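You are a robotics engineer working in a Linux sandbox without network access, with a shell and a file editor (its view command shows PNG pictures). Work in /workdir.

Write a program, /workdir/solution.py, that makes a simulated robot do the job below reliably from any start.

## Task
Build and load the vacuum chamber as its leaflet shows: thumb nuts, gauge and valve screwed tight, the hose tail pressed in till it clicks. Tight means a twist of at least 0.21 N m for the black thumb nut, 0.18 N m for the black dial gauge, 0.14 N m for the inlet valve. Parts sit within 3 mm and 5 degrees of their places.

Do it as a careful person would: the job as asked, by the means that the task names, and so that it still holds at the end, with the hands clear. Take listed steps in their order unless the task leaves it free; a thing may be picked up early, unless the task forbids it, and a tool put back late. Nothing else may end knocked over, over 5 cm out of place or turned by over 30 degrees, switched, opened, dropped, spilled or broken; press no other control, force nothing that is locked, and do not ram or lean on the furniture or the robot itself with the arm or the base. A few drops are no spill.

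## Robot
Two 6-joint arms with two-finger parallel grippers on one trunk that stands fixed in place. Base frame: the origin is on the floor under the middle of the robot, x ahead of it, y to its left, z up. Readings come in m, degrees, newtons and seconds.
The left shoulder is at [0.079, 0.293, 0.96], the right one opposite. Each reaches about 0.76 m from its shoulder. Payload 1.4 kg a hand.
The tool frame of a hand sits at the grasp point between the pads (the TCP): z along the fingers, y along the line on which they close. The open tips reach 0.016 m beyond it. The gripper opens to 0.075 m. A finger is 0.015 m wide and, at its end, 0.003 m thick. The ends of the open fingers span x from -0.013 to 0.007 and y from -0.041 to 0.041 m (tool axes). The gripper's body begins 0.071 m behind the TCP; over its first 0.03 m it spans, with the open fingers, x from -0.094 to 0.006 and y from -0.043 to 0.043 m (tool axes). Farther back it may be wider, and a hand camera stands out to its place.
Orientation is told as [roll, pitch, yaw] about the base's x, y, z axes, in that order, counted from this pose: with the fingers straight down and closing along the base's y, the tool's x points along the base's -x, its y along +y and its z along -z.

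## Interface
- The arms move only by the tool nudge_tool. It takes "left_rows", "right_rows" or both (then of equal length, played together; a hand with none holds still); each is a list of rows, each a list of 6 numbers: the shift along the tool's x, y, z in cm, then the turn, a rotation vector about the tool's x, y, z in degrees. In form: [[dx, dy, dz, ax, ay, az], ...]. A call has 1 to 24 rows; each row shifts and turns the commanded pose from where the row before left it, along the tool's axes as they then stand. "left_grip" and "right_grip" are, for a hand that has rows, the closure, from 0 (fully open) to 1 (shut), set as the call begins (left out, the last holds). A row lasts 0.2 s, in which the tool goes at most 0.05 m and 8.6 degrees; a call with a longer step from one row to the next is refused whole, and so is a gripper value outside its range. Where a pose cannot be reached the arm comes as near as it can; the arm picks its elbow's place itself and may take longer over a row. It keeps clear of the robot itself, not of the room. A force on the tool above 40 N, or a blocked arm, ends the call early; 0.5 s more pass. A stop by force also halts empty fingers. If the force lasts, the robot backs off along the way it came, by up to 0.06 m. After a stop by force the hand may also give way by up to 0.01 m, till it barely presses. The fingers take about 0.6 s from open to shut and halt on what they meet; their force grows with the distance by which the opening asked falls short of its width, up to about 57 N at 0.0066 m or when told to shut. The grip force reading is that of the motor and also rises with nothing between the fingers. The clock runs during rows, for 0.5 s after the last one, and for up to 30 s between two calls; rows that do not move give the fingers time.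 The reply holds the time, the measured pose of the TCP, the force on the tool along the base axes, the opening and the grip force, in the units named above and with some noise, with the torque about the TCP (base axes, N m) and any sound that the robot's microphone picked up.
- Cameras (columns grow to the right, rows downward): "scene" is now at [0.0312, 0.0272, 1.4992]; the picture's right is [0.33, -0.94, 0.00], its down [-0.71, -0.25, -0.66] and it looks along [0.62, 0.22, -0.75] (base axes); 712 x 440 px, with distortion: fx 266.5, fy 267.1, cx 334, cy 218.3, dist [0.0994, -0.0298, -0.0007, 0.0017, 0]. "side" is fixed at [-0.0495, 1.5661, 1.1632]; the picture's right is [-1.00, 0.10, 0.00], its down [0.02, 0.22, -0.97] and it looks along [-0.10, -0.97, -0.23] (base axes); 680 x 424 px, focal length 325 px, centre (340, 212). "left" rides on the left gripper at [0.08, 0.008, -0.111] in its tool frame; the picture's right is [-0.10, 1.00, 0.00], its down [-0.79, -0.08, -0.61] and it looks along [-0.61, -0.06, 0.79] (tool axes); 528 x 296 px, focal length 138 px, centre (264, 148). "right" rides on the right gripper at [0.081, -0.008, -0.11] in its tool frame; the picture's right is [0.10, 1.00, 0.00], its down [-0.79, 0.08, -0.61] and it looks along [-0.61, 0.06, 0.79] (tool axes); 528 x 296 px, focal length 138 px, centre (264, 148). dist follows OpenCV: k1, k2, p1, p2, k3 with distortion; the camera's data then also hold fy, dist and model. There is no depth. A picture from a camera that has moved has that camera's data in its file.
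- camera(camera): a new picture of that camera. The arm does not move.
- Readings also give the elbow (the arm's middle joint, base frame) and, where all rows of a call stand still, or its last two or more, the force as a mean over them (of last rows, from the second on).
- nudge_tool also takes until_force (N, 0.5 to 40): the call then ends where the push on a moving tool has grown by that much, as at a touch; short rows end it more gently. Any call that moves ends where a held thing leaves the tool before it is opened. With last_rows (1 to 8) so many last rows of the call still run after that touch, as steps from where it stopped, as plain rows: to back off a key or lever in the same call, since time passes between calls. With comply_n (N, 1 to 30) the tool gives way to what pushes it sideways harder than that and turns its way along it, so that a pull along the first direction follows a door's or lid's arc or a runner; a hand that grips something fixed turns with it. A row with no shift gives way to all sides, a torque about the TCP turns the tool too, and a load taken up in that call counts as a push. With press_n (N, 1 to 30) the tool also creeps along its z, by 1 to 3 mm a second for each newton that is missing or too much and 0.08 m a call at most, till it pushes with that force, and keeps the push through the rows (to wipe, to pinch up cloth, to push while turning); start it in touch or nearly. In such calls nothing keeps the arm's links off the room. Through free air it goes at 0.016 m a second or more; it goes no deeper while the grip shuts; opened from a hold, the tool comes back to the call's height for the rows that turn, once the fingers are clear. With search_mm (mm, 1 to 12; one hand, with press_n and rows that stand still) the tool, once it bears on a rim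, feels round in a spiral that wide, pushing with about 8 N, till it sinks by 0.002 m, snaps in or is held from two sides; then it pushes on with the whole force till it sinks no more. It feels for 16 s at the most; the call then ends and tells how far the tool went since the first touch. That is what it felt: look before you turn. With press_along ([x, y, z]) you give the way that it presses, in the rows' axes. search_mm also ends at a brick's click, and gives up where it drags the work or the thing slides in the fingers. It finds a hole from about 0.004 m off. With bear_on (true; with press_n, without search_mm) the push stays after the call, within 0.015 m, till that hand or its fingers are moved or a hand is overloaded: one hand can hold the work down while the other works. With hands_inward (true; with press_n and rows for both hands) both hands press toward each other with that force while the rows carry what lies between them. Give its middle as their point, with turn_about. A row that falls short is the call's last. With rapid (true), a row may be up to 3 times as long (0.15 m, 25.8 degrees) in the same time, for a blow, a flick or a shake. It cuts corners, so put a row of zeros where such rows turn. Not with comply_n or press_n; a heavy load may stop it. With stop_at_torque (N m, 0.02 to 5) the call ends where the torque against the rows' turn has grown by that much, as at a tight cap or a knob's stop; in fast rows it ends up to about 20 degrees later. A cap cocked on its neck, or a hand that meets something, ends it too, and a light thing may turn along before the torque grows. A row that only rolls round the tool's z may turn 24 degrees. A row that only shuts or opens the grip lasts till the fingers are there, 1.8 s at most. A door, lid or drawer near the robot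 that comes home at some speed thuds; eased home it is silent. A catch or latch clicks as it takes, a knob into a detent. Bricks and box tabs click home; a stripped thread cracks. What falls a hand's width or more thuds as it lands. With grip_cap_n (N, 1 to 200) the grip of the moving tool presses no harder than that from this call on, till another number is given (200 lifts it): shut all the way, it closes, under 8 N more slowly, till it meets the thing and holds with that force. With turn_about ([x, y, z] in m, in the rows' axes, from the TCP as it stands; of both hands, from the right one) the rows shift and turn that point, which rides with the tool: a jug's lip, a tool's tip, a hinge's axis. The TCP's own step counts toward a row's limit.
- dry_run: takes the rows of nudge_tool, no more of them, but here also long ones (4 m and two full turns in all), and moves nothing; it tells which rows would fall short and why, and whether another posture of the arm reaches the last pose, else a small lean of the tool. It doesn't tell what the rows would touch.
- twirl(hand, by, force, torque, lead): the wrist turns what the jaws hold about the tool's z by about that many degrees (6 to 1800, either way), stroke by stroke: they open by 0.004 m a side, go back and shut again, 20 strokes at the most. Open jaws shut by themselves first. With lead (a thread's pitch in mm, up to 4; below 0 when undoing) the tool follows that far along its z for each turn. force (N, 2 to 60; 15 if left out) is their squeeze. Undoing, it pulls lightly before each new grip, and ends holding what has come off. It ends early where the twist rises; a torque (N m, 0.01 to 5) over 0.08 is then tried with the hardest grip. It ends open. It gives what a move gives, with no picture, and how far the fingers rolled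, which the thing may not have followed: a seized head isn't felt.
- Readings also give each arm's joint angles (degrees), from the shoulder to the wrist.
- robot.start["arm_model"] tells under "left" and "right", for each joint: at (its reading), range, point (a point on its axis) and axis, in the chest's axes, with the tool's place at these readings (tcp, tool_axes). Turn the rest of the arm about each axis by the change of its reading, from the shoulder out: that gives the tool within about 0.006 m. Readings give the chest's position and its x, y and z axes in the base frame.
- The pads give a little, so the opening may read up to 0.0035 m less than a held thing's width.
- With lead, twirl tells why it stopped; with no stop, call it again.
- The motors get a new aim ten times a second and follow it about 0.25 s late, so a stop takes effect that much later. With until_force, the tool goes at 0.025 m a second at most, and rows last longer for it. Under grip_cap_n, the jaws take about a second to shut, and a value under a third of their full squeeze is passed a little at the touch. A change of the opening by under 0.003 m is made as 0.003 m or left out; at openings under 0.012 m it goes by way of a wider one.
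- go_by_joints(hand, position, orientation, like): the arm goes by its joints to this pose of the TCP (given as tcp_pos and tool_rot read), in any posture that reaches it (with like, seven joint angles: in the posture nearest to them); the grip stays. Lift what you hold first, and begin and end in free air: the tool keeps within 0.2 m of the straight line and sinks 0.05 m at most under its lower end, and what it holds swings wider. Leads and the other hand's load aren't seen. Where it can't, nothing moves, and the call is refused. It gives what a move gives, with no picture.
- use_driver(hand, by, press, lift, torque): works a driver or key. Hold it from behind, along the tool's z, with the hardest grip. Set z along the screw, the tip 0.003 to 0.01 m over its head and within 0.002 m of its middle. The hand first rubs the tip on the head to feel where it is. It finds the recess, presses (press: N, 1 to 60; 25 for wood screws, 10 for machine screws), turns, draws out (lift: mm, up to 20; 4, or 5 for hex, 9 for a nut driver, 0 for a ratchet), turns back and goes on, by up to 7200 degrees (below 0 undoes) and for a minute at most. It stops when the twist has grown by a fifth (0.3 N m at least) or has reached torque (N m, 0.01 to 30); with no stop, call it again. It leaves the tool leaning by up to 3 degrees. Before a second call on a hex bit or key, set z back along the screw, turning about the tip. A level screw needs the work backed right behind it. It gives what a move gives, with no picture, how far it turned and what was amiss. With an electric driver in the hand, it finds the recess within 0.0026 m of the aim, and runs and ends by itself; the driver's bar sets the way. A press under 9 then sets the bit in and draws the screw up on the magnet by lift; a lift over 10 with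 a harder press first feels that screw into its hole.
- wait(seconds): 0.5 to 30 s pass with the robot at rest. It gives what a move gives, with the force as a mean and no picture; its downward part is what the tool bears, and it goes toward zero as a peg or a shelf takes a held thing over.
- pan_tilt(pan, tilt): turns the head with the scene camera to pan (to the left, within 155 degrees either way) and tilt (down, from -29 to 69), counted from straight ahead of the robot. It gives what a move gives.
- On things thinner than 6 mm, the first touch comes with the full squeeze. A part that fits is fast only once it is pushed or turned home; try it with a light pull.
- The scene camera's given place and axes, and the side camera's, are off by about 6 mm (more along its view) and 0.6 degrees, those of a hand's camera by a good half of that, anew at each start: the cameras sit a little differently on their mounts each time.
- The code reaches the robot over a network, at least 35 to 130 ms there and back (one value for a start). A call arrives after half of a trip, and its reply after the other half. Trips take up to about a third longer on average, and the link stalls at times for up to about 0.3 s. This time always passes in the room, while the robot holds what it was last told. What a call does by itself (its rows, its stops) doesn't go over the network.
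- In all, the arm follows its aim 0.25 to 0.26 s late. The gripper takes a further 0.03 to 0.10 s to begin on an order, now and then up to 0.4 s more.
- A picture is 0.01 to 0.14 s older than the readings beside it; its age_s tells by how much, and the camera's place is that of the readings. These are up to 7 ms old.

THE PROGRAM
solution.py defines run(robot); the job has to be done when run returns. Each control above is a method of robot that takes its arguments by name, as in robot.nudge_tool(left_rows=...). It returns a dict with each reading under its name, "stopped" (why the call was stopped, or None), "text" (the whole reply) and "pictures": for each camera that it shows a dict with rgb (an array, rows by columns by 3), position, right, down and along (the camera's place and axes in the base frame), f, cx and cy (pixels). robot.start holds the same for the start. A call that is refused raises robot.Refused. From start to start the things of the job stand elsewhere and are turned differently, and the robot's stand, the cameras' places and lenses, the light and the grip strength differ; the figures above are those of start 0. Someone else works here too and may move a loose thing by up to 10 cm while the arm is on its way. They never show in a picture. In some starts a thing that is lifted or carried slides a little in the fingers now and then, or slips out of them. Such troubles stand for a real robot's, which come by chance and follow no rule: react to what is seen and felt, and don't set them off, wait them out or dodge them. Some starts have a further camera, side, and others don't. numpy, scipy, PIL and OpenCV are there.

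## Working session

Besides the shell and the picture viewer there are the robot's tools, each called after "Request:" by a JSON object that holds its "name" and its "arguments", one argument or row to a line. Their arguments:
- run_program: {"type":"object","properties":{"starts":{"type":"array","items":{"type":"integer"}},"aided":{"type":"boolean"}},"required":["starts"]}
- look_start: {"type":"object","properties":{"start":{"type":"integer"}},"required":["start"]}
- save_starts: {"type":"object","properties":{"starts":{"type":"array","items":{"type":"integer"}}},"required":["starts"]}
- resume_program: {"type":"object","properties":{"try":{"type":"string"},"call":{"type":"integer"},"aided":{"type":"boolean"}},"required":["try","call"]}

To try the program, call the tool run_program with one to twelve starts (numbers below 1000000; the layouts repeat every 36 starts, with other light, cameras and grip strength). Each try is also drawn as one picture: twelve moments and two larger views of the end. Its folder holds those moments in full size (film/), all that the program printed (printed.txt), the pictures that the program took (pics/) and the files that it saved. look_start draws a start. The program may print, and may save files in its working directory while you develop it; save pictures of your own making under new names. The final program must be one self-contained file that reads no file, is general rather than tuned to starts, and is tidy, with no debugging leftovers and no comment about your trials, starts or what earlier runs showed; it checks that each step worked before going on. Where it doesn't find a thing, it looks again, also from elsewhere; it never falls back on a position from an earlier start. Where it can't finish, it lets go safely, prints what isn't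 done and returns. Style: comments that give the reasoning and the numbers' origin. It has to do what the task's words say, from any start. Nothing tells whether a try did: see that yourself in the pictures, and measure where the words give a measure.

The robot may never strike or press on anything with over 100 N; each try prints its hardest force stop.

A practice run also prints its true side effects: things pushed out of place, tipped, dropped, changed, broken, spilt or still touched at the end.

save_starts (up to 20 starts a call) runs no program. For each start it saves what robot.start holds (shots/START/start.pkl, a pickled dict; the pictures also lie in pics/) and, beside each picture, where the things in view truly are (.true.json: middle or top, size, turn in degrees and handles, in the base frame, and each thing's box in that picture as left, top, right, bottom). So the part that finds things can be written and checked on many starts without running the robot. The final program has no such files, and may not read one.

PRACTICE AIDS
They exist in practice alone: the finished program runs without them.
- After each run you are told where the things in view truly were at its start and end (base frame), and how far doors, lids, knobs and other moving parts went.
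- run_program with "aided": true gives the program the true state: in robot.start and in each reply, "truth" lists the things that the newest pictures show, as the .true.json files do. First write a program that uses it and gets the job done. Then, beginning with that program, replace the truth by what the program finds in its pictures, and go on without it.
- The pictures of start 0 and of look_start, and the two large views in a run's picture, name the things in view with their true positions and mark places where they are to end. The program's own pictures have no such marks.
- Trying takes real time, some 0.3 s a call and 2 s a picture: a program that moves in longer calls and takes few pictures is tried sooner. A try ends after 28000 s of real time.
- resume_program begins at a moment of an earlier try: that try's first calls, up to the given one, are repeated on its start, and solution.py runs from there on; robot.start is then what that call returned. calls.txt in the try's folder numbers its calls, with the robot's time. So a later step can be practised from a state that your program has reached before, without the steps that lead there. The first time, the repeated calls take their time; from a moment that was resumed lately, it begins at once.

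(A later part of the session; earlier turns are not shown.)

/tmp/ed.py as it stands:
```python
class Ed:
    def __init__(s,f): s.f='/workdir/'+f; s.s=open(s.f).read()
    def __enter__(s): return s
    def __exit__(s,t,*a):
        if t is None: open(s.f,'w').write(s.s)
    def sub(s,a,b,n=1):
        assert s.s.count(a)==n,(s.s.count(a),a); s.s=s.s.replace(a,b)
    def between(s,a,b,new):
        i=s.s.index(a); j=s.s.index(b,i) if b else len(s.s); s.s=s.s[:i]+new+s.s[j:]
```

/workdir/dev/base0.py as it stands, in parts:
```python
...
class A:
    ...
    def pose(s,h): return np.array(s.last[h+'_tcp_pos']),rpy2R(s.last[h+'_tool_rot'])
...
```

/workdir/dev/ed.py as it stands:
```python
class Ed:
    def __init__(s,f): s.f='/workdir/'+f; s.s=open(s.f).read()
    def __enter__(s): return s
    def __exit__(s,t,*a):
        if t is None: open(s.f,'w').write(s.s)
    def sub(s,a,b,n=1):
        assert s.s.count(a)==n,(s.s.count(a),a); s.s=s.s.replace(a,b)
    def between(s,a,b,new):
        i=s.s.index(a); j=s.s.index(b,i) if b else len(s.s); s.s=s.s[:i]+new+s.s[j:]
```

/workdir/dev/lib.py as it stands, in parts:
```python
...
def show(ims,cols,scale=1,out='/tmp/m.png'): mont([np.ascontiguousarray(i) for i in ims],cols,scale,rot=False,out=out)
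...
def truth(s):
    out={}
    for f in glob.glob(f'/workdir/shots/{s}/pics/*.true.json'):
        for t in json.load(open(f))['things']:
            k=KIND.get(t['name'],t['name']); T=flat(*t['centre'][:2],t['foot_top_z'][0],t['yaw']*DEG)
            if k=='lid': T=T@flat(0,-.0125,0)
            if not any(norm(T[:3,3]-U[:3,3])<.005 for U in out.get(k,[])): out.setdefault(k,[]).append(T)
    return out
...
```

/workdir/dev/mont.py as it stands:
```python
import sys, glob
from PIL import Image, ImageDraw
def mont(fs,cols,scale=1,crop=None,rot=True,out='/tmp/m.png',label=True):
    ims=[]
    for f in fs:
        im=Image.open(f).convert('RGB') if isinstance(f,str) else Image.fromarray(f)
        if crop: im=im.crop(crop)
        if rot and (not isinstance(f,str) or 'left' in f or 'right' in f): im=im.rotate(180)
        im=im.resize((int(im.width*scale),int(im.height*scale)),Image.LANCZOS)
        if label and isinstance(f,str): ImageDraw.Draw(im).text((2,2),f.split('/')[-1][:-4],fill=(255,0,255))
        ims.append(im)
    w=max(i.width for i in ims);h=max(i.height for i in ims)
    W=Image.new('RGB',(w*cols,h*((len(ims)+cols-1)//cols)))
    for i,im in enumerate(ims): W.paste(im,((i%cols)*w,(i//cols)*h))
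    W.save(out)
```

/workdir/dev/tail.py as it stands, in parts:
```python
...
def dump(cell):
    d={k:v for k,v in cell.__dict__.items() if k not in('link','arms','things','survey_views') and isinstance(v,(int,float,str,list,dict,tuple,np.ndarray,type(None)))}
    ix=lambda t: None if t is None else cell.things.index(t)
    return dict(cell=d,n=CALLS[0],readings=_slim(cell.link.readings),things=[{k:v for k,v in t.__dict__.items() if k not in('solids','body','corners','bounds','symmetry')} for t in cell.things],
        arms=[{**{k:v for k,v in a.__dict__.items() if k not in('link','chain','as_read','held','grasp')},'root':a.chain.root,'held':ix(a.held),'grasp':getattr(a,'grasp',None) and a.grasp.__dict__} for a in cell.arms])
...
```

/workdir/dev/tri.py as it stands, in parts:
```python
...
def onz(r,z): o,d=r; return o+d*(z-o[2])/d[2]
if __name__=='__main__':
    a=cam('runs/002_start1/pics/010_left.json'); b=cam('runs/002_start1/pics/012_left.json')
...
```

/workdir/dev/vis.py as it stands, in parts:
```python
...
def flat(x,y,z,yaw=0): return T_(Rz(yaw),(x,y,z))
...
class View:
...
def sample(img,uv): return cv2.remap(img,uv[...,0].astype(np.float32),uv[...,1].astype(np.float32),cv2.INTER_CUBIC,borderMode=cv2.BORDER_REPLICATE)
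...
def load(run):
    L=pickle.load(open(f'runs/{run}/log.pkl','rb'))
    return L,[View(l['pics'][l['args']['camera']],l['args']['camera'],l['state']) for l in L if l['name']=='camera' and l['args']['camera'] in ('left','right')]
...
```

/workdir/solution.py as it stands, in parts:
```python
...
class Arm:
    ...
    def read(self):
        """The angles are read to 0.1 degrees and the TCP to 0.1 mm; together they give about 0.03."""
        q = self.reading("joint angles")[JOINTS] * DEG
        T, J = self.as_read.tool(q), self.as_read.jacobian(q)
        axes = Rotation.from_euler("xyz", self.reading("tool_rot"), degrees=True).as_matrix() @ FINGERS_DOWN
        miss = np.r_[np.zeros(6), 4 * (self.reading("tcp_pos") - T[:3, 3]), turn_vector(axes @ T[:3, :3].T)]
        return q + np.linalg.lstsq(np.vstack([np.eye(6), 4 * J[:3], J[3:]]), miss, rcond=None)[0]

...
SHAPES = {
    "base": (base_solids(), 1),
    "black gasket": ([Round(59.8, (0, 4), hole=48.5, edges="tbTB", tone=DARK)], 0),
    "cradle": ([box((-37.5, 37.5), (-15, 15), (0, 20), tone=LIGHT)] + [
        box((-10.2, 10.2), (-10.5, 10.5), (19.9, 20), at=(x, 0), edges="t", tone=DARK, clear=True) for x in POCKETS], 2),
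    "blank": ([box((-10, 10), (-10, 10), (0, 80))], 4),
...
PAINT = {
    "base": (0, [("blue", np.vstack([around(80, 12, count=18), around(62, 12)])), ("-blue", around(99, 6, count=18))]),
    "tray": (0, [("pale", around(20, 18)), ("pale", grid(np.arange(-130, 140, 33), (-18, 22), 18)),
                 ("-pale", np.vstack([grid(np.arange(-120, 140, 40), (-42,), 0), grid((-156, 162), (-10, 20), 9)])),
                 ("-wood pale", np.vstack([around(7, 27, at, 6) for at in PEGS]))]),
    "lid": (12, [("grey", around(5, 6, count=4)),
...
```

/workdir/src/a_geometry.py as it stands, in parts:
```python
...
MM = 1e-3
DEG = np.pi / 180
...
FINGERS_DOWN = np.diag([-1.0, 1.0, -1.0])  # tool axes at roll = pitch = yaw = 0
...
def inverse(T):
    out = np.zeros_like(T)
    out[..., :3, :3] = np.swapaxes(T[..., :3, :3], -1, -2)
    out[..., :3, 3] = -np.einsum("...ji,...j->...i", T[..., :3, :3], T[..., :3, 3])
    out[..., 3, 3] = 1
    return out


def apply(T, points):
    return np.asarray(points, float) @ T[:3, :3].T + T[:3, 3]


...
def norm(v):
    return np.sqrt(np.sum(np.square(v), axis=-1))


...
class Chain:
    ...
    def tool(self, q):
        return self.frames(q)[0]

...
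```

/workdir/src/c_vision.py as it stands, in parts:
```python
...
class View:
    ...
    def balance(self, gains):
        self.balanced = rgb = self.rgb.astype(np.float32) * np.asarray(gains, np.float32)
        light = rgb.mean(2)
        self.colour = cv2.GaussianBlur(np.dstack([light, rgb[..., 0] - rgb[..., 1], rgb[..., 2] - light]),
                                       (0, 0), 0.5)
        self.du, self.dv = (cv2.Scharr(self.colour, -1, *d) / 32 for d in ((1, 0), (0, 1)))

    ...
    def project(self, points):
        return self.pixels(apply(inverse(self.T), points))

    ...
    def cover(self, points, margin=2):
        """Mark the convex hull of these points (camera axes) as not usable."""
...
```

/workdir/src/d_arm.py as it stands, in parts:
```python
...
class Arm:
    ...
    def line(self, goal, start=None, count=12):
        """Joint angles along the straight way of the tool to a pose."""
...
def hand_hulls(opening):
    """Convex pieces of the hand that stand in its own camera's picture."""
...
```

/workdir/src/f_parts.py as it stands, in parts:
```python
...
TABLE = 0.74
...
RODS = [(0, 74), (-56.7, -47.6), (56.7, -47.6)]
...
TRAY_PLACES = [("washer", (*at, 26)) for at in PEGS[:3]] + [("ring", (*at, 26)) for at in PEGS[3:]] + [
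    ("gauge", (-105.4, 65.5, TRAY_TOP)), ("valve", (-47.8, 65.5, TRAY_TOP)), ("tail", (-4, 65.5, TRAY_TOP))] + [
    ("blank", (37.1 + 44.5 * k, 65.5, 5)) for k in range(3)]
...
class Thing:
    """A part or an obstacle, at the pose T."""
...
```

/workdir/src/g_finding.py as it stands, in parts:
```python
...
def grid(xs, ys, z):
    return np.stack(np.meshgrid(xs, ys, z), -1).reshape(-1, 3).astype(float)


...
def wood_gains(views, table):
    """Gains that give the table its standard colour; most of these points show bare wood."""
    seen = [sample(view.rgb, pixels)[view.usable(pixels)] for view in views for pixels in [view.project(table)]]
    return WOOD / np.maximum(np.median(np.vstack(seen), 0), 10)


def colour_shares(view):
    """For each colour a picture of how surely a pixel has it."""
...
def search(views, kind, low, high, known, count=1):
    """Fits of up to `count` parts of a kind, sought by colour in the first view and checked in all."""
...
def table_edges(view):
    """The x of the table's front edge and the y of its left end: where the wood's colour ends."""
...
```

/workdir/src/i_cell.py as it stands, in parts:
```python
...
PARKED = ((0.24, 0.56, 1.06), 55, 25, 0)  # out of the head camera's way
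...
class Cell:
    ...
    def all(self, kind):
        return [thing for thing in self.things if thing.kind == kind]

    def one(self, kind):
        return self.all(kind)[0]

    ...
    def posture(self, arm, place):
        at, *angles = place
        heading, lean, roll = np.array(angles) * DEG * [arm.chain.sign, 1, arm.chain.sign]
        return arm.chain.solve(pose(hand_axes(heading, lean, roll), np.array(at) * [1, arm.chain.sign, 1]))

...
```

```bash
cd /workdir && cat dev/lib.py && ls runs shots start0 && ls runs/032_start0 && cat runs/032_start0/notes.txt | cut -c1-220 | tail -80
```

```text
"""dev: loads src/*.py into one namespace and adds offline helpers"""
import glob, pickle, sys, os, json
sys.path.insert(0,'/workdir/dev')
for _f in sorted(glob.glob('/workdir/src/*.py')): exec(compile(open(_f).read(),_f,'exec'))
from mont import mont
np.set_printoptions(precision=3,suppress=True,linewidth=170)
def read_tool(s,h): return pose(Rotation.from_euler('xyz',s[h+'_tool_rot'],degrees=True).as_matrix()@FINGERS_DOWN,s[h+'_tcp_pos'])
def draw(v,items,scale=3,boxsize=None,centre=None,masked=True,rot=False,col=(255,0,255)):
    im=cv2.resize(v.rgb,None,fx=scale,fy=scale,interpolation=cv2.INTER_CUBIC); U=[np.zeros((0,2))]
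    for m,T in items:
        o=Outline(v,m,T,[i for i in items if i[0] is not m and not isinstance(i[0][0],Wire)],masked); U.append(o.at)
        for u in (o.at+.5)*scale-.5: cv2.circle(im,(int(round(u[0])),int(round(u[1]))),0 if scale<7 else 1,col,-1)
    if boxsize is not None:
        U=np.vstack(U); c=v.project(np.array(centre)) if centre is not None else (U.min(0)+U.max(0))/2 if len(U) else v.middle
        bw,bh=(boxsize,boxsize) if np.isscalar(boxsize) else boxsize
        x0=int(np.clip(c[0]*scale-bw/2,0,im.shape[1]-bw)); y0=int(np.clip(c[1]*scale-bh/2,0,im.shape[0]-bh)); im=im[y0:y0+bh,x0:x0+bw]
    return np.ascontiguousarray(im[::-1,::-1] if rot else im)
def shape_fit(views,poses,make,P,free,reach=1.5,iters=4,spread=(1,1,1,.2,.2,.2),masked=True,others=(),quiet=False):
    """shape parameters (mm) and one pose per view, each held toward its start"""
    P0=list(poses); W=np.diag(1/(np.array(spread)*np.repeat([MM,DEG],3))**2)
    for it in range(iters):
        nf=len(free); H=np.zeros((nf,nf)); bb=np.zeros(nf); st=[]; ss=0;sw=0
        for v,To,Tp in zip(views,poses,P0):
            mk=(lambda P: make(P,v)) if make.__code__.co_argcount==2 else make
            o=Outline(v,mk(P),To,others,masked); eye=inverse(o.to_camera)[:3,3]; Js=[]
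            if len(o.at)<6: st.append((np.zeros((6,6)),np.zeros((6,nf)),np.zeros(6))); continue
            for k in free:
                X2=np.vstack([c for s in mk({**P,k:P[k]+1e-4}) for c in s.curves(eye)])[:,:3]
                Js.append(((o.pixels(X2[o.shown])-o.at)*o.normals).sum(1)/1e-4 if len(X2)==len(o.shown) else np.zeros(len(o.at)))
            Js=np.stack(Js,1); d,w=o.measure(reach); w=o.weights*w/(1+(d/(reach*.5))**2)**2/.25; J=o.jacobian(); back=inverse(To)@Tp
            A=np.linalg.inv(J.T@(J*w[:,None])+W); B=J.T@(Js*w[:,None]); c=J.T@(w*d)+W@np.r_[back[:3,3],turn_vector(back)]
            H+=Js.T@(Js*w[:,None])-B.T@A@B; bb+=Js.T@(w*d)-B.T@A@c; st.append((A,B,c)); ss+=(w*d*d).sum(); sw+=w.sum()
        x=np.linalg.solve(H+np.eye(nf)*.3,bb)
        P={**P,**{k:P[k]+dx for k,dx in zip(free,x)}}; poses=[To@nudged(A@(c-B@x)) for To,(A,B,c) in zip(poses,st)]
    if not quiet: print({k:round(float(P[k]),2) for k in free},'rms',round(np.sqrt(ss/sw),3))
    return P,poses
def ortho(V,To,z,ext,res=.25,centre=(0,0),mode='median',hide=None):
    xs=np.arange(-ext,ext,res)+res/2; X=np.stack(np.meshgrid(xs+centre[0],-xs+centre[1]),-1); X=np.dstack([X,np.full(X.shape[:2],z)])*MM; out=[]
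    for k,v in enumerate(V):
        T=To[k] if isinstance(To,list) else To
        uv=v.project(apply(T,X)); im=sample(v.rgb,uv).astype(np.float32); im[~v.usable(uv)]=np.nan; out.append(im)
    import warnings; warnings.simplefilter('ignore')
    return np.nan_to_num((np.nanmedian if mode=='median' else np.nanmean)(out,0)).clip(0,255).astype(np.uint8)
def ticks(im,x0,y1,res,step=10):
    h,w=im.shape[:2]; im=np.ascontiguousarray(im)
    for x in np.arange(np.ceil(x0/step)*step,x0+w*res,step): u=int((x-x0)/res); cv2.line(im,(u,0),(u,8),(255,0,255)); cv2.putText(im,f'{x:.0f}',(u-8,20),0,.35,(255,0,255))
    for y in np.arange(np.floor(y1/step)*step,y1-h*res,-step): u=int((y1-y)/res); cv2.line(im,(0,u),(8,u),(255,0,255)); cv2.putText(im,f'{y:.0f}',(10,u+4),0,.35,(255,0,255))
    return im
class FakeLink:
    def __init__(s,start): s.readings=dict(start); s.pic=None
    def call(s,name,**k): return {'pictures':s.pic}
def replay(run,start=None):
    """arms and views of a logged run"""
    L=pickle.load(open(f'/workdir/runs/{run}/log.pkl','rb'))
    st=L[0]['start'] if 'start' in L[0] else pickle.load(open(f'/workdir/shots/{start}/start.pkl','rb'))
    link=FakeLink(st); arms={h:Arm(link,h) for h in ('left','right')}; V=[]
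    for i,l in enumerate(L):
        if l['name']=='camera':
            c=l['args']['camera']; link.readings.update(l['state']); link.pic=l['pics']
            V.append(arms[c].look() if c in arms else View(l['pics'][c])); V[-1].index=i; V[-1].state=l['state']
    return L,arms,V
def load1():
    """start 1 close-ups (009) and base views (006), bundle adjusted"""
    L,arms,V=replay('009_start1',1); L6,_,V6=replay('006_start1',1)
    cal,P,P6=pickle.load(open('/workdir/runs/009_start1/cal.pkl','rb'))
    for h in arms: arms[h].offsets,arms[h].mount=cal[h]
    for v,T in zip(V+V6,P+P6): v.T=T
    return arms,V,V6
def sideview(v,T,xr,zr,res=.25,y=0,step=None):
    """picture resampled on the plane y=const of frame T (mm)"""
    xs=np.arange(xr[0],xr[1],res)+res/2; zs=np.arange(zr[1],zr[0],-res)-res/2
    X,Z=np.meshgrid(xs,zs); P=np.dstack([X,0*X+y,Z])*MM
    uv=v.project(apply(T,P)); im=sample(v.rgb,uv); im[~v.usable(uv)]=0
    return ticks(im,xr[0],zr[1],res,step or (10 if res<.6 else 50))
def facing(v,x,y,z=.74):
    """frame at (x,y,z) whose -y points to the camera"""
    d=np.array([x,y])-v.T[:2,3]; return flat(x,y,z,np.arctan2(d[1],d[0])-np.pi/2)
def top(V,T,z,ext,res=.25,centre=(0,0),mode='median'): return ticks(ortho(V,T,z,ext,res,centre,mode),centre[0]-ext,centre[1]+ext,res)
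def show(ims,cols,scale=1,out='/tmp/m.png'): mont([np.ascontiguousarray(i) for i in ims],cols,scale,rot=False,out=out)
def nearest(V,p,n,margin=12):
    vs=[v for v in V if v.arm and v.usable(v.project(np.array(p))+np.array([[0,0],[margin,0],[-margin,0],[0,margin],[0,-margin]])).all()]
    return sorted(vs,key=lambda v:apply(inverse(v.T),p)[2])[:n]
def measure_part(V,make,P,T,free,n=12,others=(),h=.01,spread=(4,4,3,.5,.5,3),reaches=(4,3,2,1.5,1.5),masked=True):
    vs=nearest(V,T[:3,3]+h*EZ,n)
    for i in range(2):
        f=Fit(vs,make(P),T,spread,others,reaches=reaches if i==0 else (2,1.5),start=None if i==0 else f.T)
        P,poses=shape_fit(vs,[f.T]*len(vs),make,P,free,reach=2 if i==0 else 1.5,iters=4,spread=(1,1,1,.2,.2,.2),others=others,quiet=i==0)
    print('  at',f.T[:3,3]*1000,'yaw',yaw_of(f.T)/DEG,'tilt',tilt_of(f.T)/DEG,'match',round(f.match,2),len(vs))
    return P,vs,poses
from PIL import Image
def load_log(run):
    d=glob.glob(f'/workdir/runs/{int(run):03d}_*')[0] if str(run).isdigit() else f'/workdir/runs/{run}'
    L=pickle.load(open(d+'/log.pkl','rb')); state={}
    fs={c:sorted(glob.glob(d+f'/pics/*_{c}.png'),key=lambda f:int(os.path.basename(f).split('_')[0])) for c in ('left','right','scene','side')}
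    for l in L:
        state={**state,**l['reply']}; l['state']=state
        for c,p in (l['reply'].get('pictures') or {}).items():
            if fs[c]: p['file']=fs[c].pop(0)
    return L
def with_rgb(pics): return {c:{**p,'rgb':np.array(Image.open(p['file']).convert('RGB'))} for c,p in pics.items() if 'file' in p}
def log_views(L,cal=None):
    link=FakeLink({**L[0]['reply'],'pictures':with_rgb(L[0]['reply']['pictures'])}); arms={h:Arm(link,h) for h in ('left','right')}; V=[]
    if cal:
        for h in arms: arms[h].offsets,arms[h].mount,arms[h].chain.root=cal[h]
    for l in L:
        if l['name']=='camera':
            c=l['args']['camera']; link.readings.update(l['state']); link.pic=with_rgb(l['reply']['pictures'])
            V.append(arms[c].look() if c in arms else View(link.pic[c])); V[-1].n=l['n']; V[-1].state=l['state']
    return arms,V
KIND={'chamber base':'base','flat black gasket':'black gasket','red rim gasket':'red gasket','clear chamber tube':'tube','white blank cradle':'cradle','steel sinker weight':'sinker','chamber lid':'lid','maple pen blank':'blank','wide steel washer':'washer','blue sealing ring':'ring','black thumb nut':'nut'}
def truth(s):
    out={}
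    for f in glob.glob(f'/workdir/shots/{s}/pics/*.true.json'):
        for t in json.load(open(f))['things']:
            k=KIND.get(t['name'],t['name']); T=flat(*t['centre'][:2],t['foot_top_z'][0],t['yaw']*DEG)
            if k=='lid': T=T@flat(0,-.0125,0)
            if not any(norm(T[:3,3]-U[:3,3])<.005 for U in out.get(k,[])): out.setdefault(k,[]).append(T)
    return out
exec(open('/workdir/dev/tail.py').read().replace('Link.call=_call',''))
def note(*a): print(*[f'{x:.2f}' if isinstance(x,float) else x for x in a])
def checkpoint(*a): pass
class NoRobot: start={}
def load_state(run,n,cls=None):
    d=glob.glob(f'/workdir/runs/{int(run):03d}_*')[0] if str(run).isdigit() else f'/workdir/runs/{run}'
    return undump(cls or globals().get('Job',Cell),NoRobot(),pickle.load(open(f'{d}/state_{n}.pkl','rb')))
def view_at(L,c,n):
    l=[l for l in L if l['n']==n and l['name']=='camera'][0]; side=l['args']['camera']
    c.link.readings.update(l['state']); pics=with_rgb(l['reply']['pictures']); c.link.call=lambda *a,**k:{'pictures':pics}
    v=c.look({a.side:a for a in c.arms}.get(side)); v.n=n; return v
def cams(L): return [(l['n'],l['args']['camera'][0]) for l in L if l['name']=='camera']
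def crop(v,p,scale=8,size=(640,480),items=(),rot=True):
    return draw(v,list(items),scale,size,np.array(p),rot=rot)
runs:
002_start1
003_start1
004_start1
005_start1
006_start1
006_start5
007_start1
008_start1
009_start1
010_start1
011_start0
011_start10
011_start11
011_start12
011_start13
011_start14
011_start2
011_start3
011_start6
011_start8
013_start0
013_start14
013_start3
014_start0
015_start0
016_start0
017_start0
018_start0
019_start0
020_start0
021_start0
022_start0
023_start0
024_start0
025_start0
026_start0
027_start0
028_start0
029_start0
030_start0
031_start0
032_start0

shots:
0
1
10
11
12
13
14
15
16
17
18
19
2
20
21
22
23
3
4
5
6
7
8
9

start0:
pics
calls.txt
film.png
log.pkl
notes.txt
printed.txt
solution.py
state_832.pkl
state_842.pkl
 761    TRUTH black thumb nut [0.378, 0.157, 0.89] [0.03, 0.03, 0.015] [0.883, 0.898] 31.00 0
 764 back ang 176.27 [-0.01 -2.8  -0.54] [-0.38 -0.1   0.08  0.05  0.02  0.02] 42.10 [ 0.01 -0.02  0.  ] 0.0
 766 turn 1288 ang -38.13 [ 2.95  6.65 -1.04] [ 0.64  1.67 -0.68  1.05 -0.84 -1.12] 29.10 [-0.07 -0.11  0.04] 12.2
 767    TRUTH black thumb nut [0.378, 0.157, 0.889] [0.03, 0.03, 0.015] [0.882, 0.897] 180.00 0
 770 back ang 176.40 [ 0.55 -2.18 -0.11] [-0.35 -0.02  0.01  0.12 -0.07 -0.04] 42.10 [ 0.   -0.01 -0.01] 0.1
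 772 turn 1503 ang -38.34 [ 2.29  5.81 -0.83] [ 0.56  1.58 -0.5   0.77 -0.7  -0.98] 29.40 [-0.04 -0.07  0.03] 12.3
 773    TRUTH black thumb nut [0.378, 0.157, 0.889] [0.03, 0.03, 0.015] [0.881, 0.896] -33.00 0
 776 back ang 176.20 [-1.28 -3.52 -0.15] [-0.54 -0.01 -0.    0.02  0.06 -0.03] 42.40 [-0.01 -0.02 -0.01] 0.1
 778 turn 1717 ang -38.12 [ 2.84  6.68 -1.09] [ 0.56  1.76 -0.8   1.17 -0.98 -1.22] 29.40 [-0.05 -0.08  0.04] 10.8
 779    TRUTH black thumb nut [0.378, 0.157, 0.888] [0.03, 0.03, 0.015] [0.88, 0.895] 116.00 0
 782 back ang 176.26 [ 0.66 -3.21  1.07] [-0.46 -0.07  0.23 -0.07 -0.04 -0.02] 42.40 [0.   0.06 0.  ] 0.1
 784 turn 1931 ang -38.22 [2.46 6.23 0.35] [ 0.55  1.82 -0.56  0.79 -0.84 -1.12] 29.50 [-0.08 -0.05  0.05] 11.8
 785    TRUTH black thumb nut [0.378, 0.157, 0.887] [0.03, 0.03, 0.015] [0.88, 0.895] -97.00 0
 788 back ang 176.33 [-1.56 -2.33  0.53] [-0.47  0.05 -0.02 -0.08 -0.02 -0.07] 41.60 [ 0.03 -0.02  0.  ] 0.1
 790 turn 2146 ang -38.34 [ 2.46  6.32 -0.88] [ 0.62  1.69 -0.67  0.93 -0.75 -0.92] 29.50 [-0.11 -0.1   0.07] 14.9
 791    TRUTH black thumb nut [0.378, 0.157, 0.886] [0.03, 0.03, 0.015] [0.879, 0.894] 49.00 0
 794 back ang 176.14 [-1.26 -2.81 -0.06] [-0.47  0.02 -0.04  0.03  0.02  0.04] 42.60 [-0.02  0.03 -0.01] 0.1
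 796 turn 2360 ang -38.06 [ 2.56  6.44 -1.29] [ 0.53  1.7  -0.77  1.13 -0.93 -1.32] 29.40 [-0.12 -0.07  0.06] 9.9
 797    TRUTH black thumb nut [0.378, 0.157, 0.886] [0.03, 0.03, 0.015] [0.878, 0.893] -164.00 0
 801 hard ang 98.21 [-1.97  0.88 -0.83] [-0.02 -0.09  0.07 -0.53 -0.6  -0.12] 28.80 [ 0.09  0.13 -0.04] 57.6
 802    TRUTH black thumb nut [0.378, 0.157, 0.886] [0.03, 0.03, 0.015] [0.878, 0.893] -164.00 0
 803 torque 0 ang 97.23 [-1.16  2.19 -1.02] [-0.52 -1.77  1.18 -1.75 -1.34 -0.7 ] 28.70 [0.2  0.   0.06] 56.9
 804 torque 0 ang 95.93 [-1.85  0.67 -0.88] [-0.24 -1.61  0.99 -1.56 -1.34 -0.66] 28.70 [-0.28  0.02  0.05] 57.6
 805    TRUTH black thumb nut [0.378, 0.157, 0.886] [0.03, 0.03, 0.015] [0.878, 0.893] -166.00 0
 806 torque 0.2 ang 94.06 [-1.14  2.21 -0.57] [-0.27 -1.62 -0.02 -1.59 -1.21 -0.88] 28.70 [-0.15 -0.18  0.09] 56.7
 807 torque 0.2 ang 91.96 [-1.86  0.51 -0.73] [-0.13 -1.55  0.94 -1.44 -1.3  -0.96] 28.70 [-0.37  0.07  0.12] 57.0
 808    TRUTH black thumb nut [0.378, 0.157, 0.886] [0.03, 0.03, 0.015] [0.878, 0.893] -170.00 0
 809 torque 0.4 ang 88.82 [-1.14  1.95 -0.82] [-0.12 -0.08  0.08 -1.6  -1.11 -0.76] 28.70 [-0.31 -0.2   0.1 ] 56.9
 810 torque 0.4 ang 85.69 [-1.95  0.89 -0.69] [ 0.1  -1.48  0.86 -1.35 -1.35 -1.01] 28.70 [-0.5   0.08  0.1 ] 57.2
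 811    TRUTH black thumb nut [0.378, 0.157, 0.886] [0.03, 0.03, 0.015] [0.878, 0.893] -176.00 0
 812 torque 0.6 ang 81.48 [-1.76  1.16 -0.68] [-0.14 -0.09  0.58 -1.64 -1.2  -0.98] 28.70 [-0.41 -0.09  0.08] 57.3
 813 torque 0.6 ang 77.33 [-1.8   1.16 -0.64] [-0.14 -1.55  0.97 -1.48 -1.22 -1.04] 28.70 [-0.43  0.06  0.09] 56.9
 814    TRUTH black thumb nut [0.378, 0.157, 0.886] [0.03, 0.03, 0.015] [0.878, 0.893] 176.00 0
 815 torque 0.8 ang 72.00 [-1.78  0.96 -0.8 ] [ 0.02 -0.07  0.05 -1.69 -1.15 -1.01] 28.70 [-0.57  0.03  0.1 ] 56.8
 816 torque 0.8 ang 66.39 [-1.93  1.37 -1.02] [ 0.07 -1.52  0.85 -1.46 -1.09 -0.7 ] 28.70 [-0.2   0.23  0.11] 56.8
 817    TRUTH black thumb nut [0.378, 0.157, 0.886] [0.03, 0.03, 0.015] [0.878, 0.893] 165.00 0
 818 torque 1 ang 60.00 [-1.55  1.16 -0.72] [ 0.19 -0.03 -1.26 -1.42 -1.25 -1.05] 28.70 [-0.57  0.13  0.15] 56.2
 819 torque 1 ang 53.70 [-1.66  1.62 -0.78] [ 0.24  0.01 -1.35 -0.11 -1.31 -1.06] 28.70 [-0.56  0.2   0.12] 57.0
 820    TRUTH black thumb nut [0.378, 0.157, 0.886] [0.03, 0.03, 0.015] [0.878, 0.893] 153.00 0
 821 torque 1.3 ang 45.94 [-1.26  1.62 -1.16] [ 0.48  1.54 -1.27 -0.64 -1.39 -1.22] 28.70 [-0.54  0.29  0.11] 57.2
 822 torque 1.3 ang 38.15 [-1.32  1.93 -0.98] [ 0.42  1.49 -1.13  0.36 -1.56 -1.14] 28.70 [-0.47  0.25  0.12] 57.2
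 823    TRUTH black thumb nut [0.378, 0.157, 0.885] [0.03, 0.03, 0.015] [0.878, 0.893] 137.00 0
 824 torque 1.6 ang 28.98 [-0.93  2.11 -1.05] [ 0.65  1.46 -1.09  0.09 -1.72 -1.3 ] 28.70 [-0.46  0.41  0.14] 57.2
 825 torque 1.6 ang 19.85 [-0.58  2.49 -1.39] [ 0.66  1.29 -0.94 -0.21 -1.78 -1.18] 28.70 [-0.34  0.37  0.13] 57.2
 826    TRUTH black thumb nut [0.378, 0.157, 0.885] [0.03, 0.03, 0.015] [0.878, 0.893] 119.00 0
 827 torque 2 ang 9.12 [-0.44  2.18 -1.33] [ 0.83  1.3  -0.92 -0.57 -2.03 -1.7 ] 28.80 [-0.2   0.51  0.15] 58.2
 828 torque 2 ang -1.60 [ 0.04  2.44 -1.37] [ 0.8   1.32 -0.97 -0.61 -2.06 -1.58] 28.80 [-0.1   0.47  0.13] 57.2
 829    TRUTH black thumb nut [0.378, 0.157, 0.885] [0.03, 0.03, 0.015] [0.878, 0.893] 98.00 0
 832 CHECKPOINT nut done wall 1002 clock 1506.60
 832 PLAN ring right 0.96 24.00 [180. 210.]
 834     anchor right [ 0.49 -1.13 -0.11] [-0.08  0.53 -0.1 ] 0.77 0.74
 834   sight ring [ 0.02 -0.08 -0.01] -0.00 0.82 0.61
 836     anchor right [ 0.87 -1.76 -0.22] [-0.1   0.57 -0.31] 0.75 0.75
 836   sight ring [ 0.1  -0.17 -0.01] -0.00 0.90 0.61
 839       sank 1.61 -0.03 [0.02 1.62]
 839   at grasp [-0.24 -0.73 -0.05] [-1.16  0.43  0.02]
 840   opening 19.20 9.9
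 842     held [-0.11 -0.04 -0.51] [0.01 1.49 0.  ] 1.00 0.43 19.20
 842       kept 0.85
 842 CHECKPOINT took ring wall 1017 clock 1524.20
 845    ~ heard: thud | stopped in row 18 (right hand): the held thing left the tool; the commanded pose is now the measured one
 845 FAILED the right arm was stopped: stopped in row 18 (right hand): the held thing left the tool; the commanded pose is now the measured one
 845 PLAN ring right 0.92 24.00 [  0. 210.]
 847   sight ring [13.55 11.65  0.27] 0.00 0.34 0.61
 847 FAILED the ring is not where it was
 847 PLAN ring right 0.92 24.00 [  0. 210.]
 849   sight ring [ 5.91 -7.7  -0.06] 0.00 0.02 0.61
 849 FAILED the ring is not where it was
 849 Traceback (most recent call last):
  File "solution.py", line 2110, in run
    try: f(robot)
         ~^^^^^^^
  File "solution.py", line 2188, in _t
    arm=retry(c,ring,Seat(ports[n],(0,0,-1.3),3.3,30,1,drop=3.3,lift=20)); tr(c,arm,'ring',ports[n].T[:3,3])
  File "solution.py", line 2145, in retry
    if not stop: c.install(thing,seat,arm)
                                      ^^^
UnboundLocalError: cannot access local variable 'arm' where it is not associated with a value

 849 wall 1034.02 cpu 5.32
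```

View /workdir/start0/pics/000_scene.png

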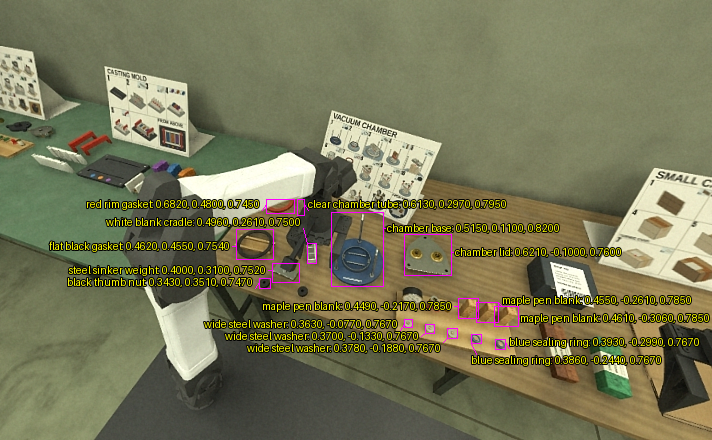

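```bash
cd /workdir && for f in dev/c3.py dev/c5.py dev/c6.py dev/t3.py dev/t2.py; do echo "## $f"; cut -c1-260 $f; done; tail -22 runs/014_start0/solution.py | cut -c1-260; python - <<'E'
exec(open('dev/lib.py').read())
for s in range(24):
    t=truth(s); print(s,{k:len(v) for k,v in t.items() if len(v)!=(3 if k in('blank','washer') else 2 if k=='ring' else 1) or k not in SHAPES}, [k for k in PAINT if k not in t and k!='tray'])
E
```

```text
## dev/c3.py
import sys; sys.path.insert(0,'dev')
from vis import *
run=sys.argv[1]
L,V=load(run); Ts,cnt=pickle.load(open(f'runs/{run}/ba.pkl','rb'))
for v,T,c in list(zip(V,Ts,cnt))[::2]:
    h=v.hand; Tt=T_(rpy2R(v.state[h+'_tool_rot']),v.state[h+'_tcp_pos']); Tt2=T@inv(v.T0)@Tt; E=inv(Tt)@Tt2
    print(h[0],np.array(v.state[h+'_joint angles'])[IDX],'dp w',np.round(1000*(Tt2[:3,3]-Tt[:3,3]),1),'rot tool',np.round(np.degrees(R2rv(E[:3,:3])),1),int(c))
## dev/c5.py
import sys; sys.path.insert(0,'dev')
from vis import *
from c4 import grav
for run in sys.argv[1:]:
  L=pickle.load(open(f'runs/{run}/log.pkl','rb'))
  for h in ('left','right'):
    K=Kin(h); X=[];Y=[];S=[];G=[]; prev=None; ch=[]
    for i,l in enumerate(L[:-2]):
        if l['name']=='go_by_joints' and l['args']['hand']==h and L[i+1]['name']=='wait':
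            s=L[i+1]['state']; q=np.radians(np.array(s[h+'_joint angles'])[IDX]); c=np.radians(np.array(l['args']['like'])[IDX])
            J=K.fk(q,True)[2]; tau=J.T@np.r_[s[h+'_mean force'] if h+'_mean force' in s else s[h+'_contact_force'],s[h+'_moment']]
            X.append(c-q);Y.append(tau);G.append(grav(K,q)); S.append(np.degrees(c-(prev if prev is not None else c))); prev=c; ch.append(np.array(s[h+'_joint angles'])[IDX]-np.array(l['state'][h+'_joint angles'])[IDX])
    X,Y,S,G=map(np.array,(X,Y,S,G))
    print(run,h,'kp',[round(np.polyfit(X[:,j],Y[:,j],1)[0],1) for j in range(6)],'res',[round(np.std(Y[:,j]-np.polyval(np.polyfit(X[:,j],Y[:,j],1),X[:,j])),2) for j in range(6)])
    if h=='left' and run==sys.argv[1]:
        for k in range(1,22): print(np.round(S[k]),np.round(np.degrees(X[k]),1),np.round(G[k,1:4],1),np.round(ch[k],1))
## dev/c6.py
exec(open('/workdir/dev/lib.py').read())
import time
for run,s in (('006_start1',1),('006_start5',5)):
  for sel in (slice(0,None,1),slice(0,None,3),slice(1,None,3)):
    L,arms,V=replay(run,s); V=V[:-1][sel]+V[-1:]; m0={h:a.mount for h,a in arms.items()}; t=time.time()
    sc=calibrate(list(arms.values()),V)
    for h,a in arms.items():
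        E=a.mount@inverse(m0[h]); own=[copy.copy(v) for v in V if v.arm is a]
        for v in own: v.T=a.mount
        f=Fit(own,finger_outline(.075),np.eye(4),(4,4,4,.4,.4,.4),masked=False)
        print(run,h,len(V),a.offsets/DEG,E[:3,3]*1000,turn_vector(E)/DEG,'fing',f.T[:3,3]*1000,round(f.match,2))
    print('  scene',sc[:3,3]*1000,turn_vector(sc)/DEG,round(time.time()-t))
    if sel.step==1: pickle.dump(({h:(a.offsets,a.mount) for h,a in arms.items()},[v.T for v in V]),open(f'runs/{run}/cal.pkl','wb'))
## dev/t3.py
def _t(robot):
    c=Cell(robot); c.survey(); checkpoint(c,'survey')
    for t in c.things: note(t.kind,fmt(t.T))
run=guarded(_t)
## dev/t2.py
SURVEY=[((.30,.42,.99),5,10,0),((.47,.44,.98),-20,30,15),((.50,.22,.98),-25,28,-20),((.36,.22,.98),-55,20,-35),((.33,.13,.99),10,20,25),((.45,.05,.99),-35,42,0),((.27,.26,.97),-30,5,10)]
def _t(robot):
    link=Link(robot); A={h:Arm(link,h) for h in ('left','right')}
    fence=Thing('all',flat(),[box((170,900),(-900,900),(700,915))])
    def go(a,q):
        o=A['left' if a.side=='right' else 'right']; t=time.process_time()
        path=Space(a,[fence],o).route(a.q,q,.075); a.follow(a.timed(path,.035)); note(a.side,len(path),time.process_time()-t,(a.q-q)/DEG)
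    def park(a): go(a,a.chain.solve(pose(hand_axes(55*DEG*a.chain.sign,25*DEG),(.24,.56*a.chain.sign,1.06))))
    for a in A.values(): park(a)
    link.call('pan_tilt',pan=4,tilt=55); link.call('camera',camera='scene')
    for a in A.values():
        s=a.chain.sign
        for p,h,l,r in SURVEY:
            go(a,a.chain.solve(pose(hand_axes(s*h*DEG,l*DEG,s*r*DEG),np.array(p)*[1,s,1]))); a.look()
        park(a)
    link.call('pan_tilt',pan=-20,tilt=45); link.call('camera',camera='scene')
run=guarded(_t)
        goal=l.tool[:3,3]+np.r_[d,0]*MM; n=CALLS[0]; ok=l.trim(np.zeros(3),goal); note('trim',d,ok,CALLS[0]-n,(l.tool[:3,3]-goal)*1000)
    for k in range(4):
        q=l.q; q2=q.copy(); q2[1]+=(1.5 if k%2==0 else -1.5)*DEG; l.follow(np.linspace(q,q2,5)[1:]); note('J2 only',(l.q-q2)/DEG)
    for d in ((4,0,0),(0,4,0),(0,0,-4),(-4,-4,4),(8,0,0),(-8,0,0)):
        G=shifted(l.tool,np.array(d)*MM); l.move(G,.003); note('small',d,(l.tool[:3,3]-G[:3,3])*1000)
    for k in range(12):
        a=l.aim.copy(); a[1]+=1.0*DEG; l.send([a]*3); note('J2',(l.aim-l.read())/DEG,apply(l.tool,tip)*1000,tq(l),wr(l))
    for j in (0,2,3,4,5):
        a=l.aim.copy(); b=a.copy(); b[j]+=(3 if j>2 else 1)*DEG; l.send([b]*4); note('J',j+1,(l.aim-l.read())/DEG,apply(l.tool,tip)*1000,tq(l),wr(l)); l.send([a]*2)
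    l.rest(); l.move(shifted(P,.04*EZ))
    base=c.one('base'); t=time.process_time()
    p=best_plan([l],base,[(base.T,[0],.16,.005,c.standing()),(shifted(base.T,-.09*EX),[0],.16,.005,c.standing([base])+[Thing('base',shifted(base.T,-.09*EX))])])
    note('plan',p.cost,p.grip.lean/DEG,fmt(p.grip.T),time.process_time()-t)
    l.grip(.0126); G=base.T@p.grip.T; c.go(l,l.chain.solve(shifted(G,.16*EZ)))
    for h in (.16,.03):
        v=c.look(l); f=Fit([v],base.solids,base.T,(4,4,2,.3,.3,1),c.hiding(base)[:-2],reaches=(6,4,3,2,1.5,1.5)); note('base',fmt(f.T),f.match,f.seen); base.T=f.T; G=base.T@p.grip.T
        l.move(shifted(G,(.03 if h>.1 else 0)*EZ),.012); note('at',(l.tool[:3,3]-G[:3,3])*1000)
    l.grip(0); note('opening',l.opening*1000,l.reading('finger_force'),(l.tool[:3,3]-G[:3,3])*1000); checkpoint(c,'base gripped')
    for F in (2,4,6,8,10):
        l.follow(np.tile(l.chain.solve(G),(3,1)),push=np.array([-F,0,0,0,0,0.])); note('pull',F,(l.tool[:3,3]-G[:3,3])*1000,turn_vector(l.tool@inverse(G))/DEG,(l.aim-l.read())/DEG,wr(l))
    l.rest(2); c.look(l)
run=guarded(_t)
0 {} []
1 {} []
2 {} []
3 {'ring': 1, 'nut': 2} []
4 {} []
5 {} []
6 {} []
7 {} []
8 {} []
9 {} []
10 {} []
11 {} []
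12 {} []
13 {} []
14 {} []
15 {} []
16 {} []
17 {} []
18 {} []
19 {'ring': 1, 'nut': 2} []
20 {} []
21 {} []
22 {} []
23 {} []
```

```bash
cd /workdir && cat > dev/fake.py <<'E'
exec(open('/workdir/dev/lib.py').read())
def make(s):
    st=pickle.load(open(f'/workdir/shots/{s}/start.pkl','rb'))
    class R: start=st
    c=Cell(R()); t=truth(s)
    for k in PAINT:
        if k!='tray': c.things+=[Thing(k,T) for T in t[k]]
    w=sorted([T[:3,3] for T in t['washer']],key=lambda p:norm(p-t['ring'][0][:3,3])); d=w[0]-w[2]
    tray=Thing('tray',flat(*w[0][:2],TABLE,np.arctan2(d[1],d[0]))); c.things.append(tray)
    views=[View(st['pictures'][k]) for k in ('scene','left','right')]
    for v,a in zip(views[1:],c.arms):
        for hull in hand_hulls(.075): v.cover(apply(inverse(a.mount),hull))
    for v in views:
        try: v.balance(wood_gains([v],grid(np.arange(.36,.66,.01),np.arange(-.1,.5,.01),TABLE)))
        except Exception: pass
    for kind,at in TRAY_PLACES: c.things.append(Thing(kind,tray.T@pose(at=np.array(at)*MM))); c.things[-1].on_tray=True
    c.things+=[Thing('battens',flat(*c.one('black gasket').T[:2,3],TABLE)),Thing('clutter',tray.T)]
    c.front,c.left_end=table_edges(views[0]) if s!=99 else (0,0)
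    for v in views:
        n=3-len(c.all('nut'))
        if n: c.things+=[Thing('nut',flat(*f.T[:2,3],TABLE)) for f in search([v],'nut',(c.front+.01,-.3),(.78,.6),[x for x in c.things],n) if f.match>.55]
    for a in c.arms:
        q=c.posture(a,PARKED); T=a.chain.tool(q); R_=c.link.readings
        R_[a.side+'_joint angles']=np.insert(q/DEG,2,0); R_[a.side+'_tcp_pos']=T[:3,3]; R_[a.side+'_tool_rot']=Rotation.from_matrix(T[:3,:3]@FINGERS_DOWN).as_euler('xyz',degrees=True); a.aim=q
    os.makedirs(f'/workdir/runs/fake',exist_ok=True); pickle.dump(dump(c),open(f'/workdir/runs/fake/state_{s}.pkl','wb')); return c
def plan_view(c,title='',extra=()):
    im=np.full((190,330,3),255,np.uint8); px=lambda p:np.round(np.stack([(0.68-p[...,1])*300,(0.82-p[...,0])*300],-1)).astype(np.int32)
    col={'base':(0,0,255),'red gasket':(255,0,0),'tube':(0,190,190),'lid':(120,120,120),'cradle':(200,0,200),'sinker':(0,150,0),'nut':(0,0,0),'black gasket':(0,0,0)}
    for t in list(c.things)+list(extra):
        if t.kind in('battens',) or t.on_tray: continue
        h=cv2.convexHull(px(apply(t.T,t.corners))); cv2.polylines(im,[h],True,col.get(t.kind,(200,160,90)),2 if t in extra else 1)
        if t.kind=='nut': cv2.fillConvexPoly(im,h,(0,0,0))
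        if t.kind=='base':
            for r in RODS: cv2.circle(im,px(apply(t.T,np.r_[r,0]*MM)),2,(0,0,255),-1)
    cv2.polylines(im,[px(np.array([(.9,c.left_end),(c.front,c.left_end),(c.front,-.5)]))],False,(150,100,0)); cv2.putText(im,title,(3,14),0,.5,(0,0,0)); cv2.rectangle(im,(0,0),(329,189),(0,0,0))
    for y in (.3,0,-.3): cv2.line(im,px(np.array((.19,y))),px(np.array((.21,y))),(0,0,0))
    return im
if __name__=='__main__' and 'make' in sys.argv:
    cs=[make(s) for s in range(24)]; show([plan_view(c,f'{s} n{len(c.all("nut"))}') for s,c in enumerate(cs)],4)
E
python dev/fake.py make
```

```text
Traceback (most recent call last):
  File "/workdir/dev/fake.py", line 39, in <module>
    cs=[make(s) for s in range(24)]; show([plan_view(c,f'{s} n{len(c.all("nut"))}') for s,c in enumerate(cs)],4)
        ~~~~^^^
  File "/workdir/dev/fake.py", line 18, in make
    c.front,c.left_end=table_edges(views[0]) if s!=99 else (0,0)
                       ~~~~~~~~~~~^^^^^^^^^^
  File "/workdir/src/g_finding.py", line 144, in table_edges
    return xs[front], ys[np.flatnonzero(wood[:, front + 2:].mean(1) > 0.5)[-1]]
                         ~~~~~~~~~~~~~~~~~~~~~~~~~~~~~~~~~~~~~~~~~~~~~~~~~^^^^
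IndexError: index -1 is out of bounds for axis 0 with size 0
```

View /tmp/m.png

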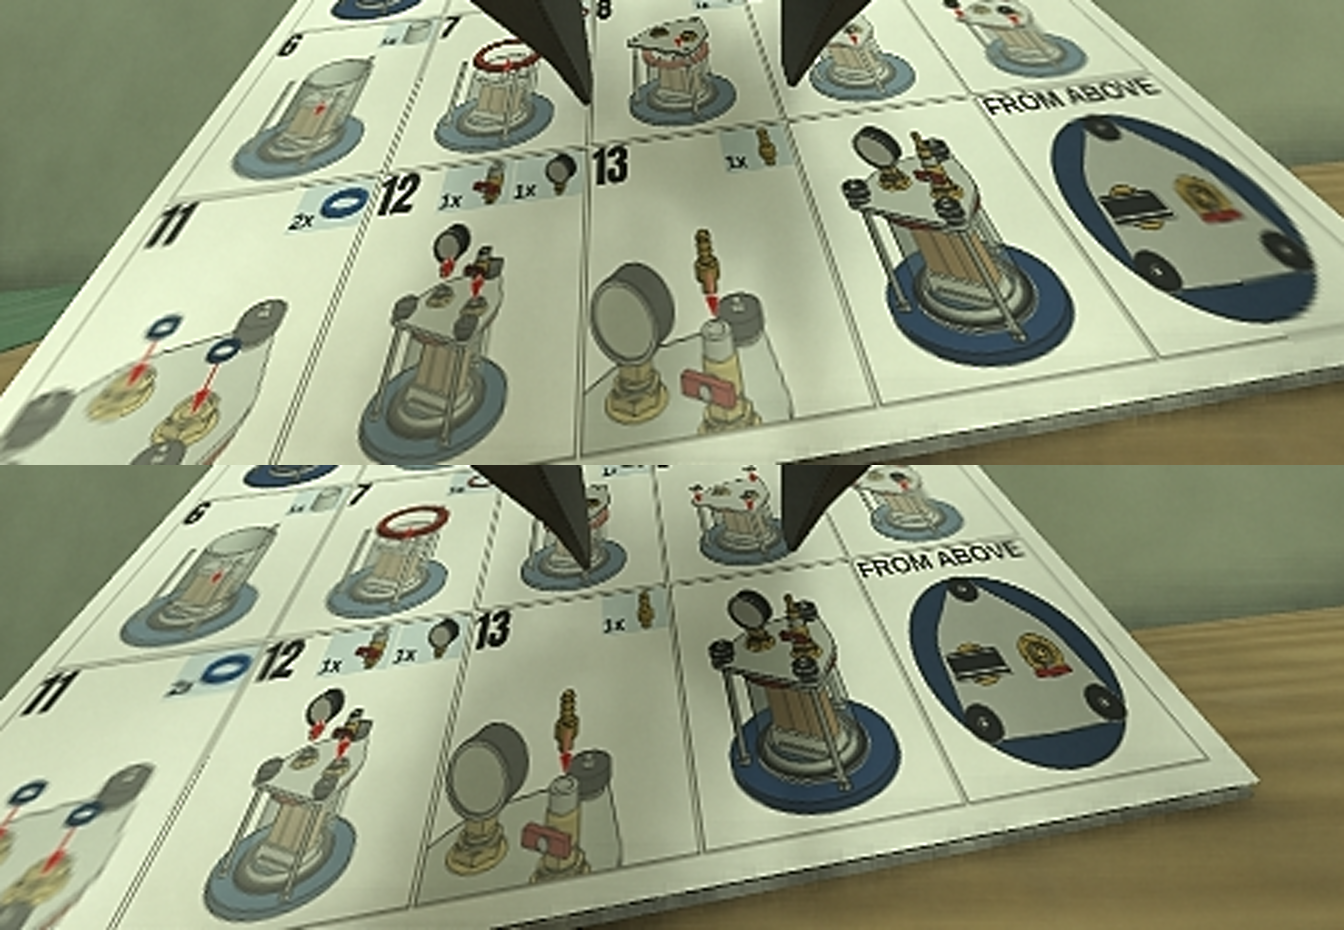

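```bash
cd /workdir && python - <<'E'
exec(open('dev/ed.py').read())
with Ed('dev/fake.py') as e:
    e.sub("    c.front,c.left_end=table_edges(views[0]) if s!=99 else (0,0)\n","""    v=views[0]; v.shares=colour_shares(v); xs=np.arange(.15,.5,.004); px=v.project(grid(xs,np.arange(-.1,.3,.01),TABLE)).reshape(-1,len(xs),2); m=(sample(v.shares['wood']+v.shares['pale'],px)>.7).mean(0)
    c.front=min(xs[np.argmax(m>.6*m.max())],min(apply(x.T,x.corners)[:,0].min() for x in c.things if x.solids)); c.left_end=max(apply(x.T,x.corners)[:,1].max() for x in c.things if x.solids)+.01
""")
E
python dev/fake.py make
```

```text
(no output)
```

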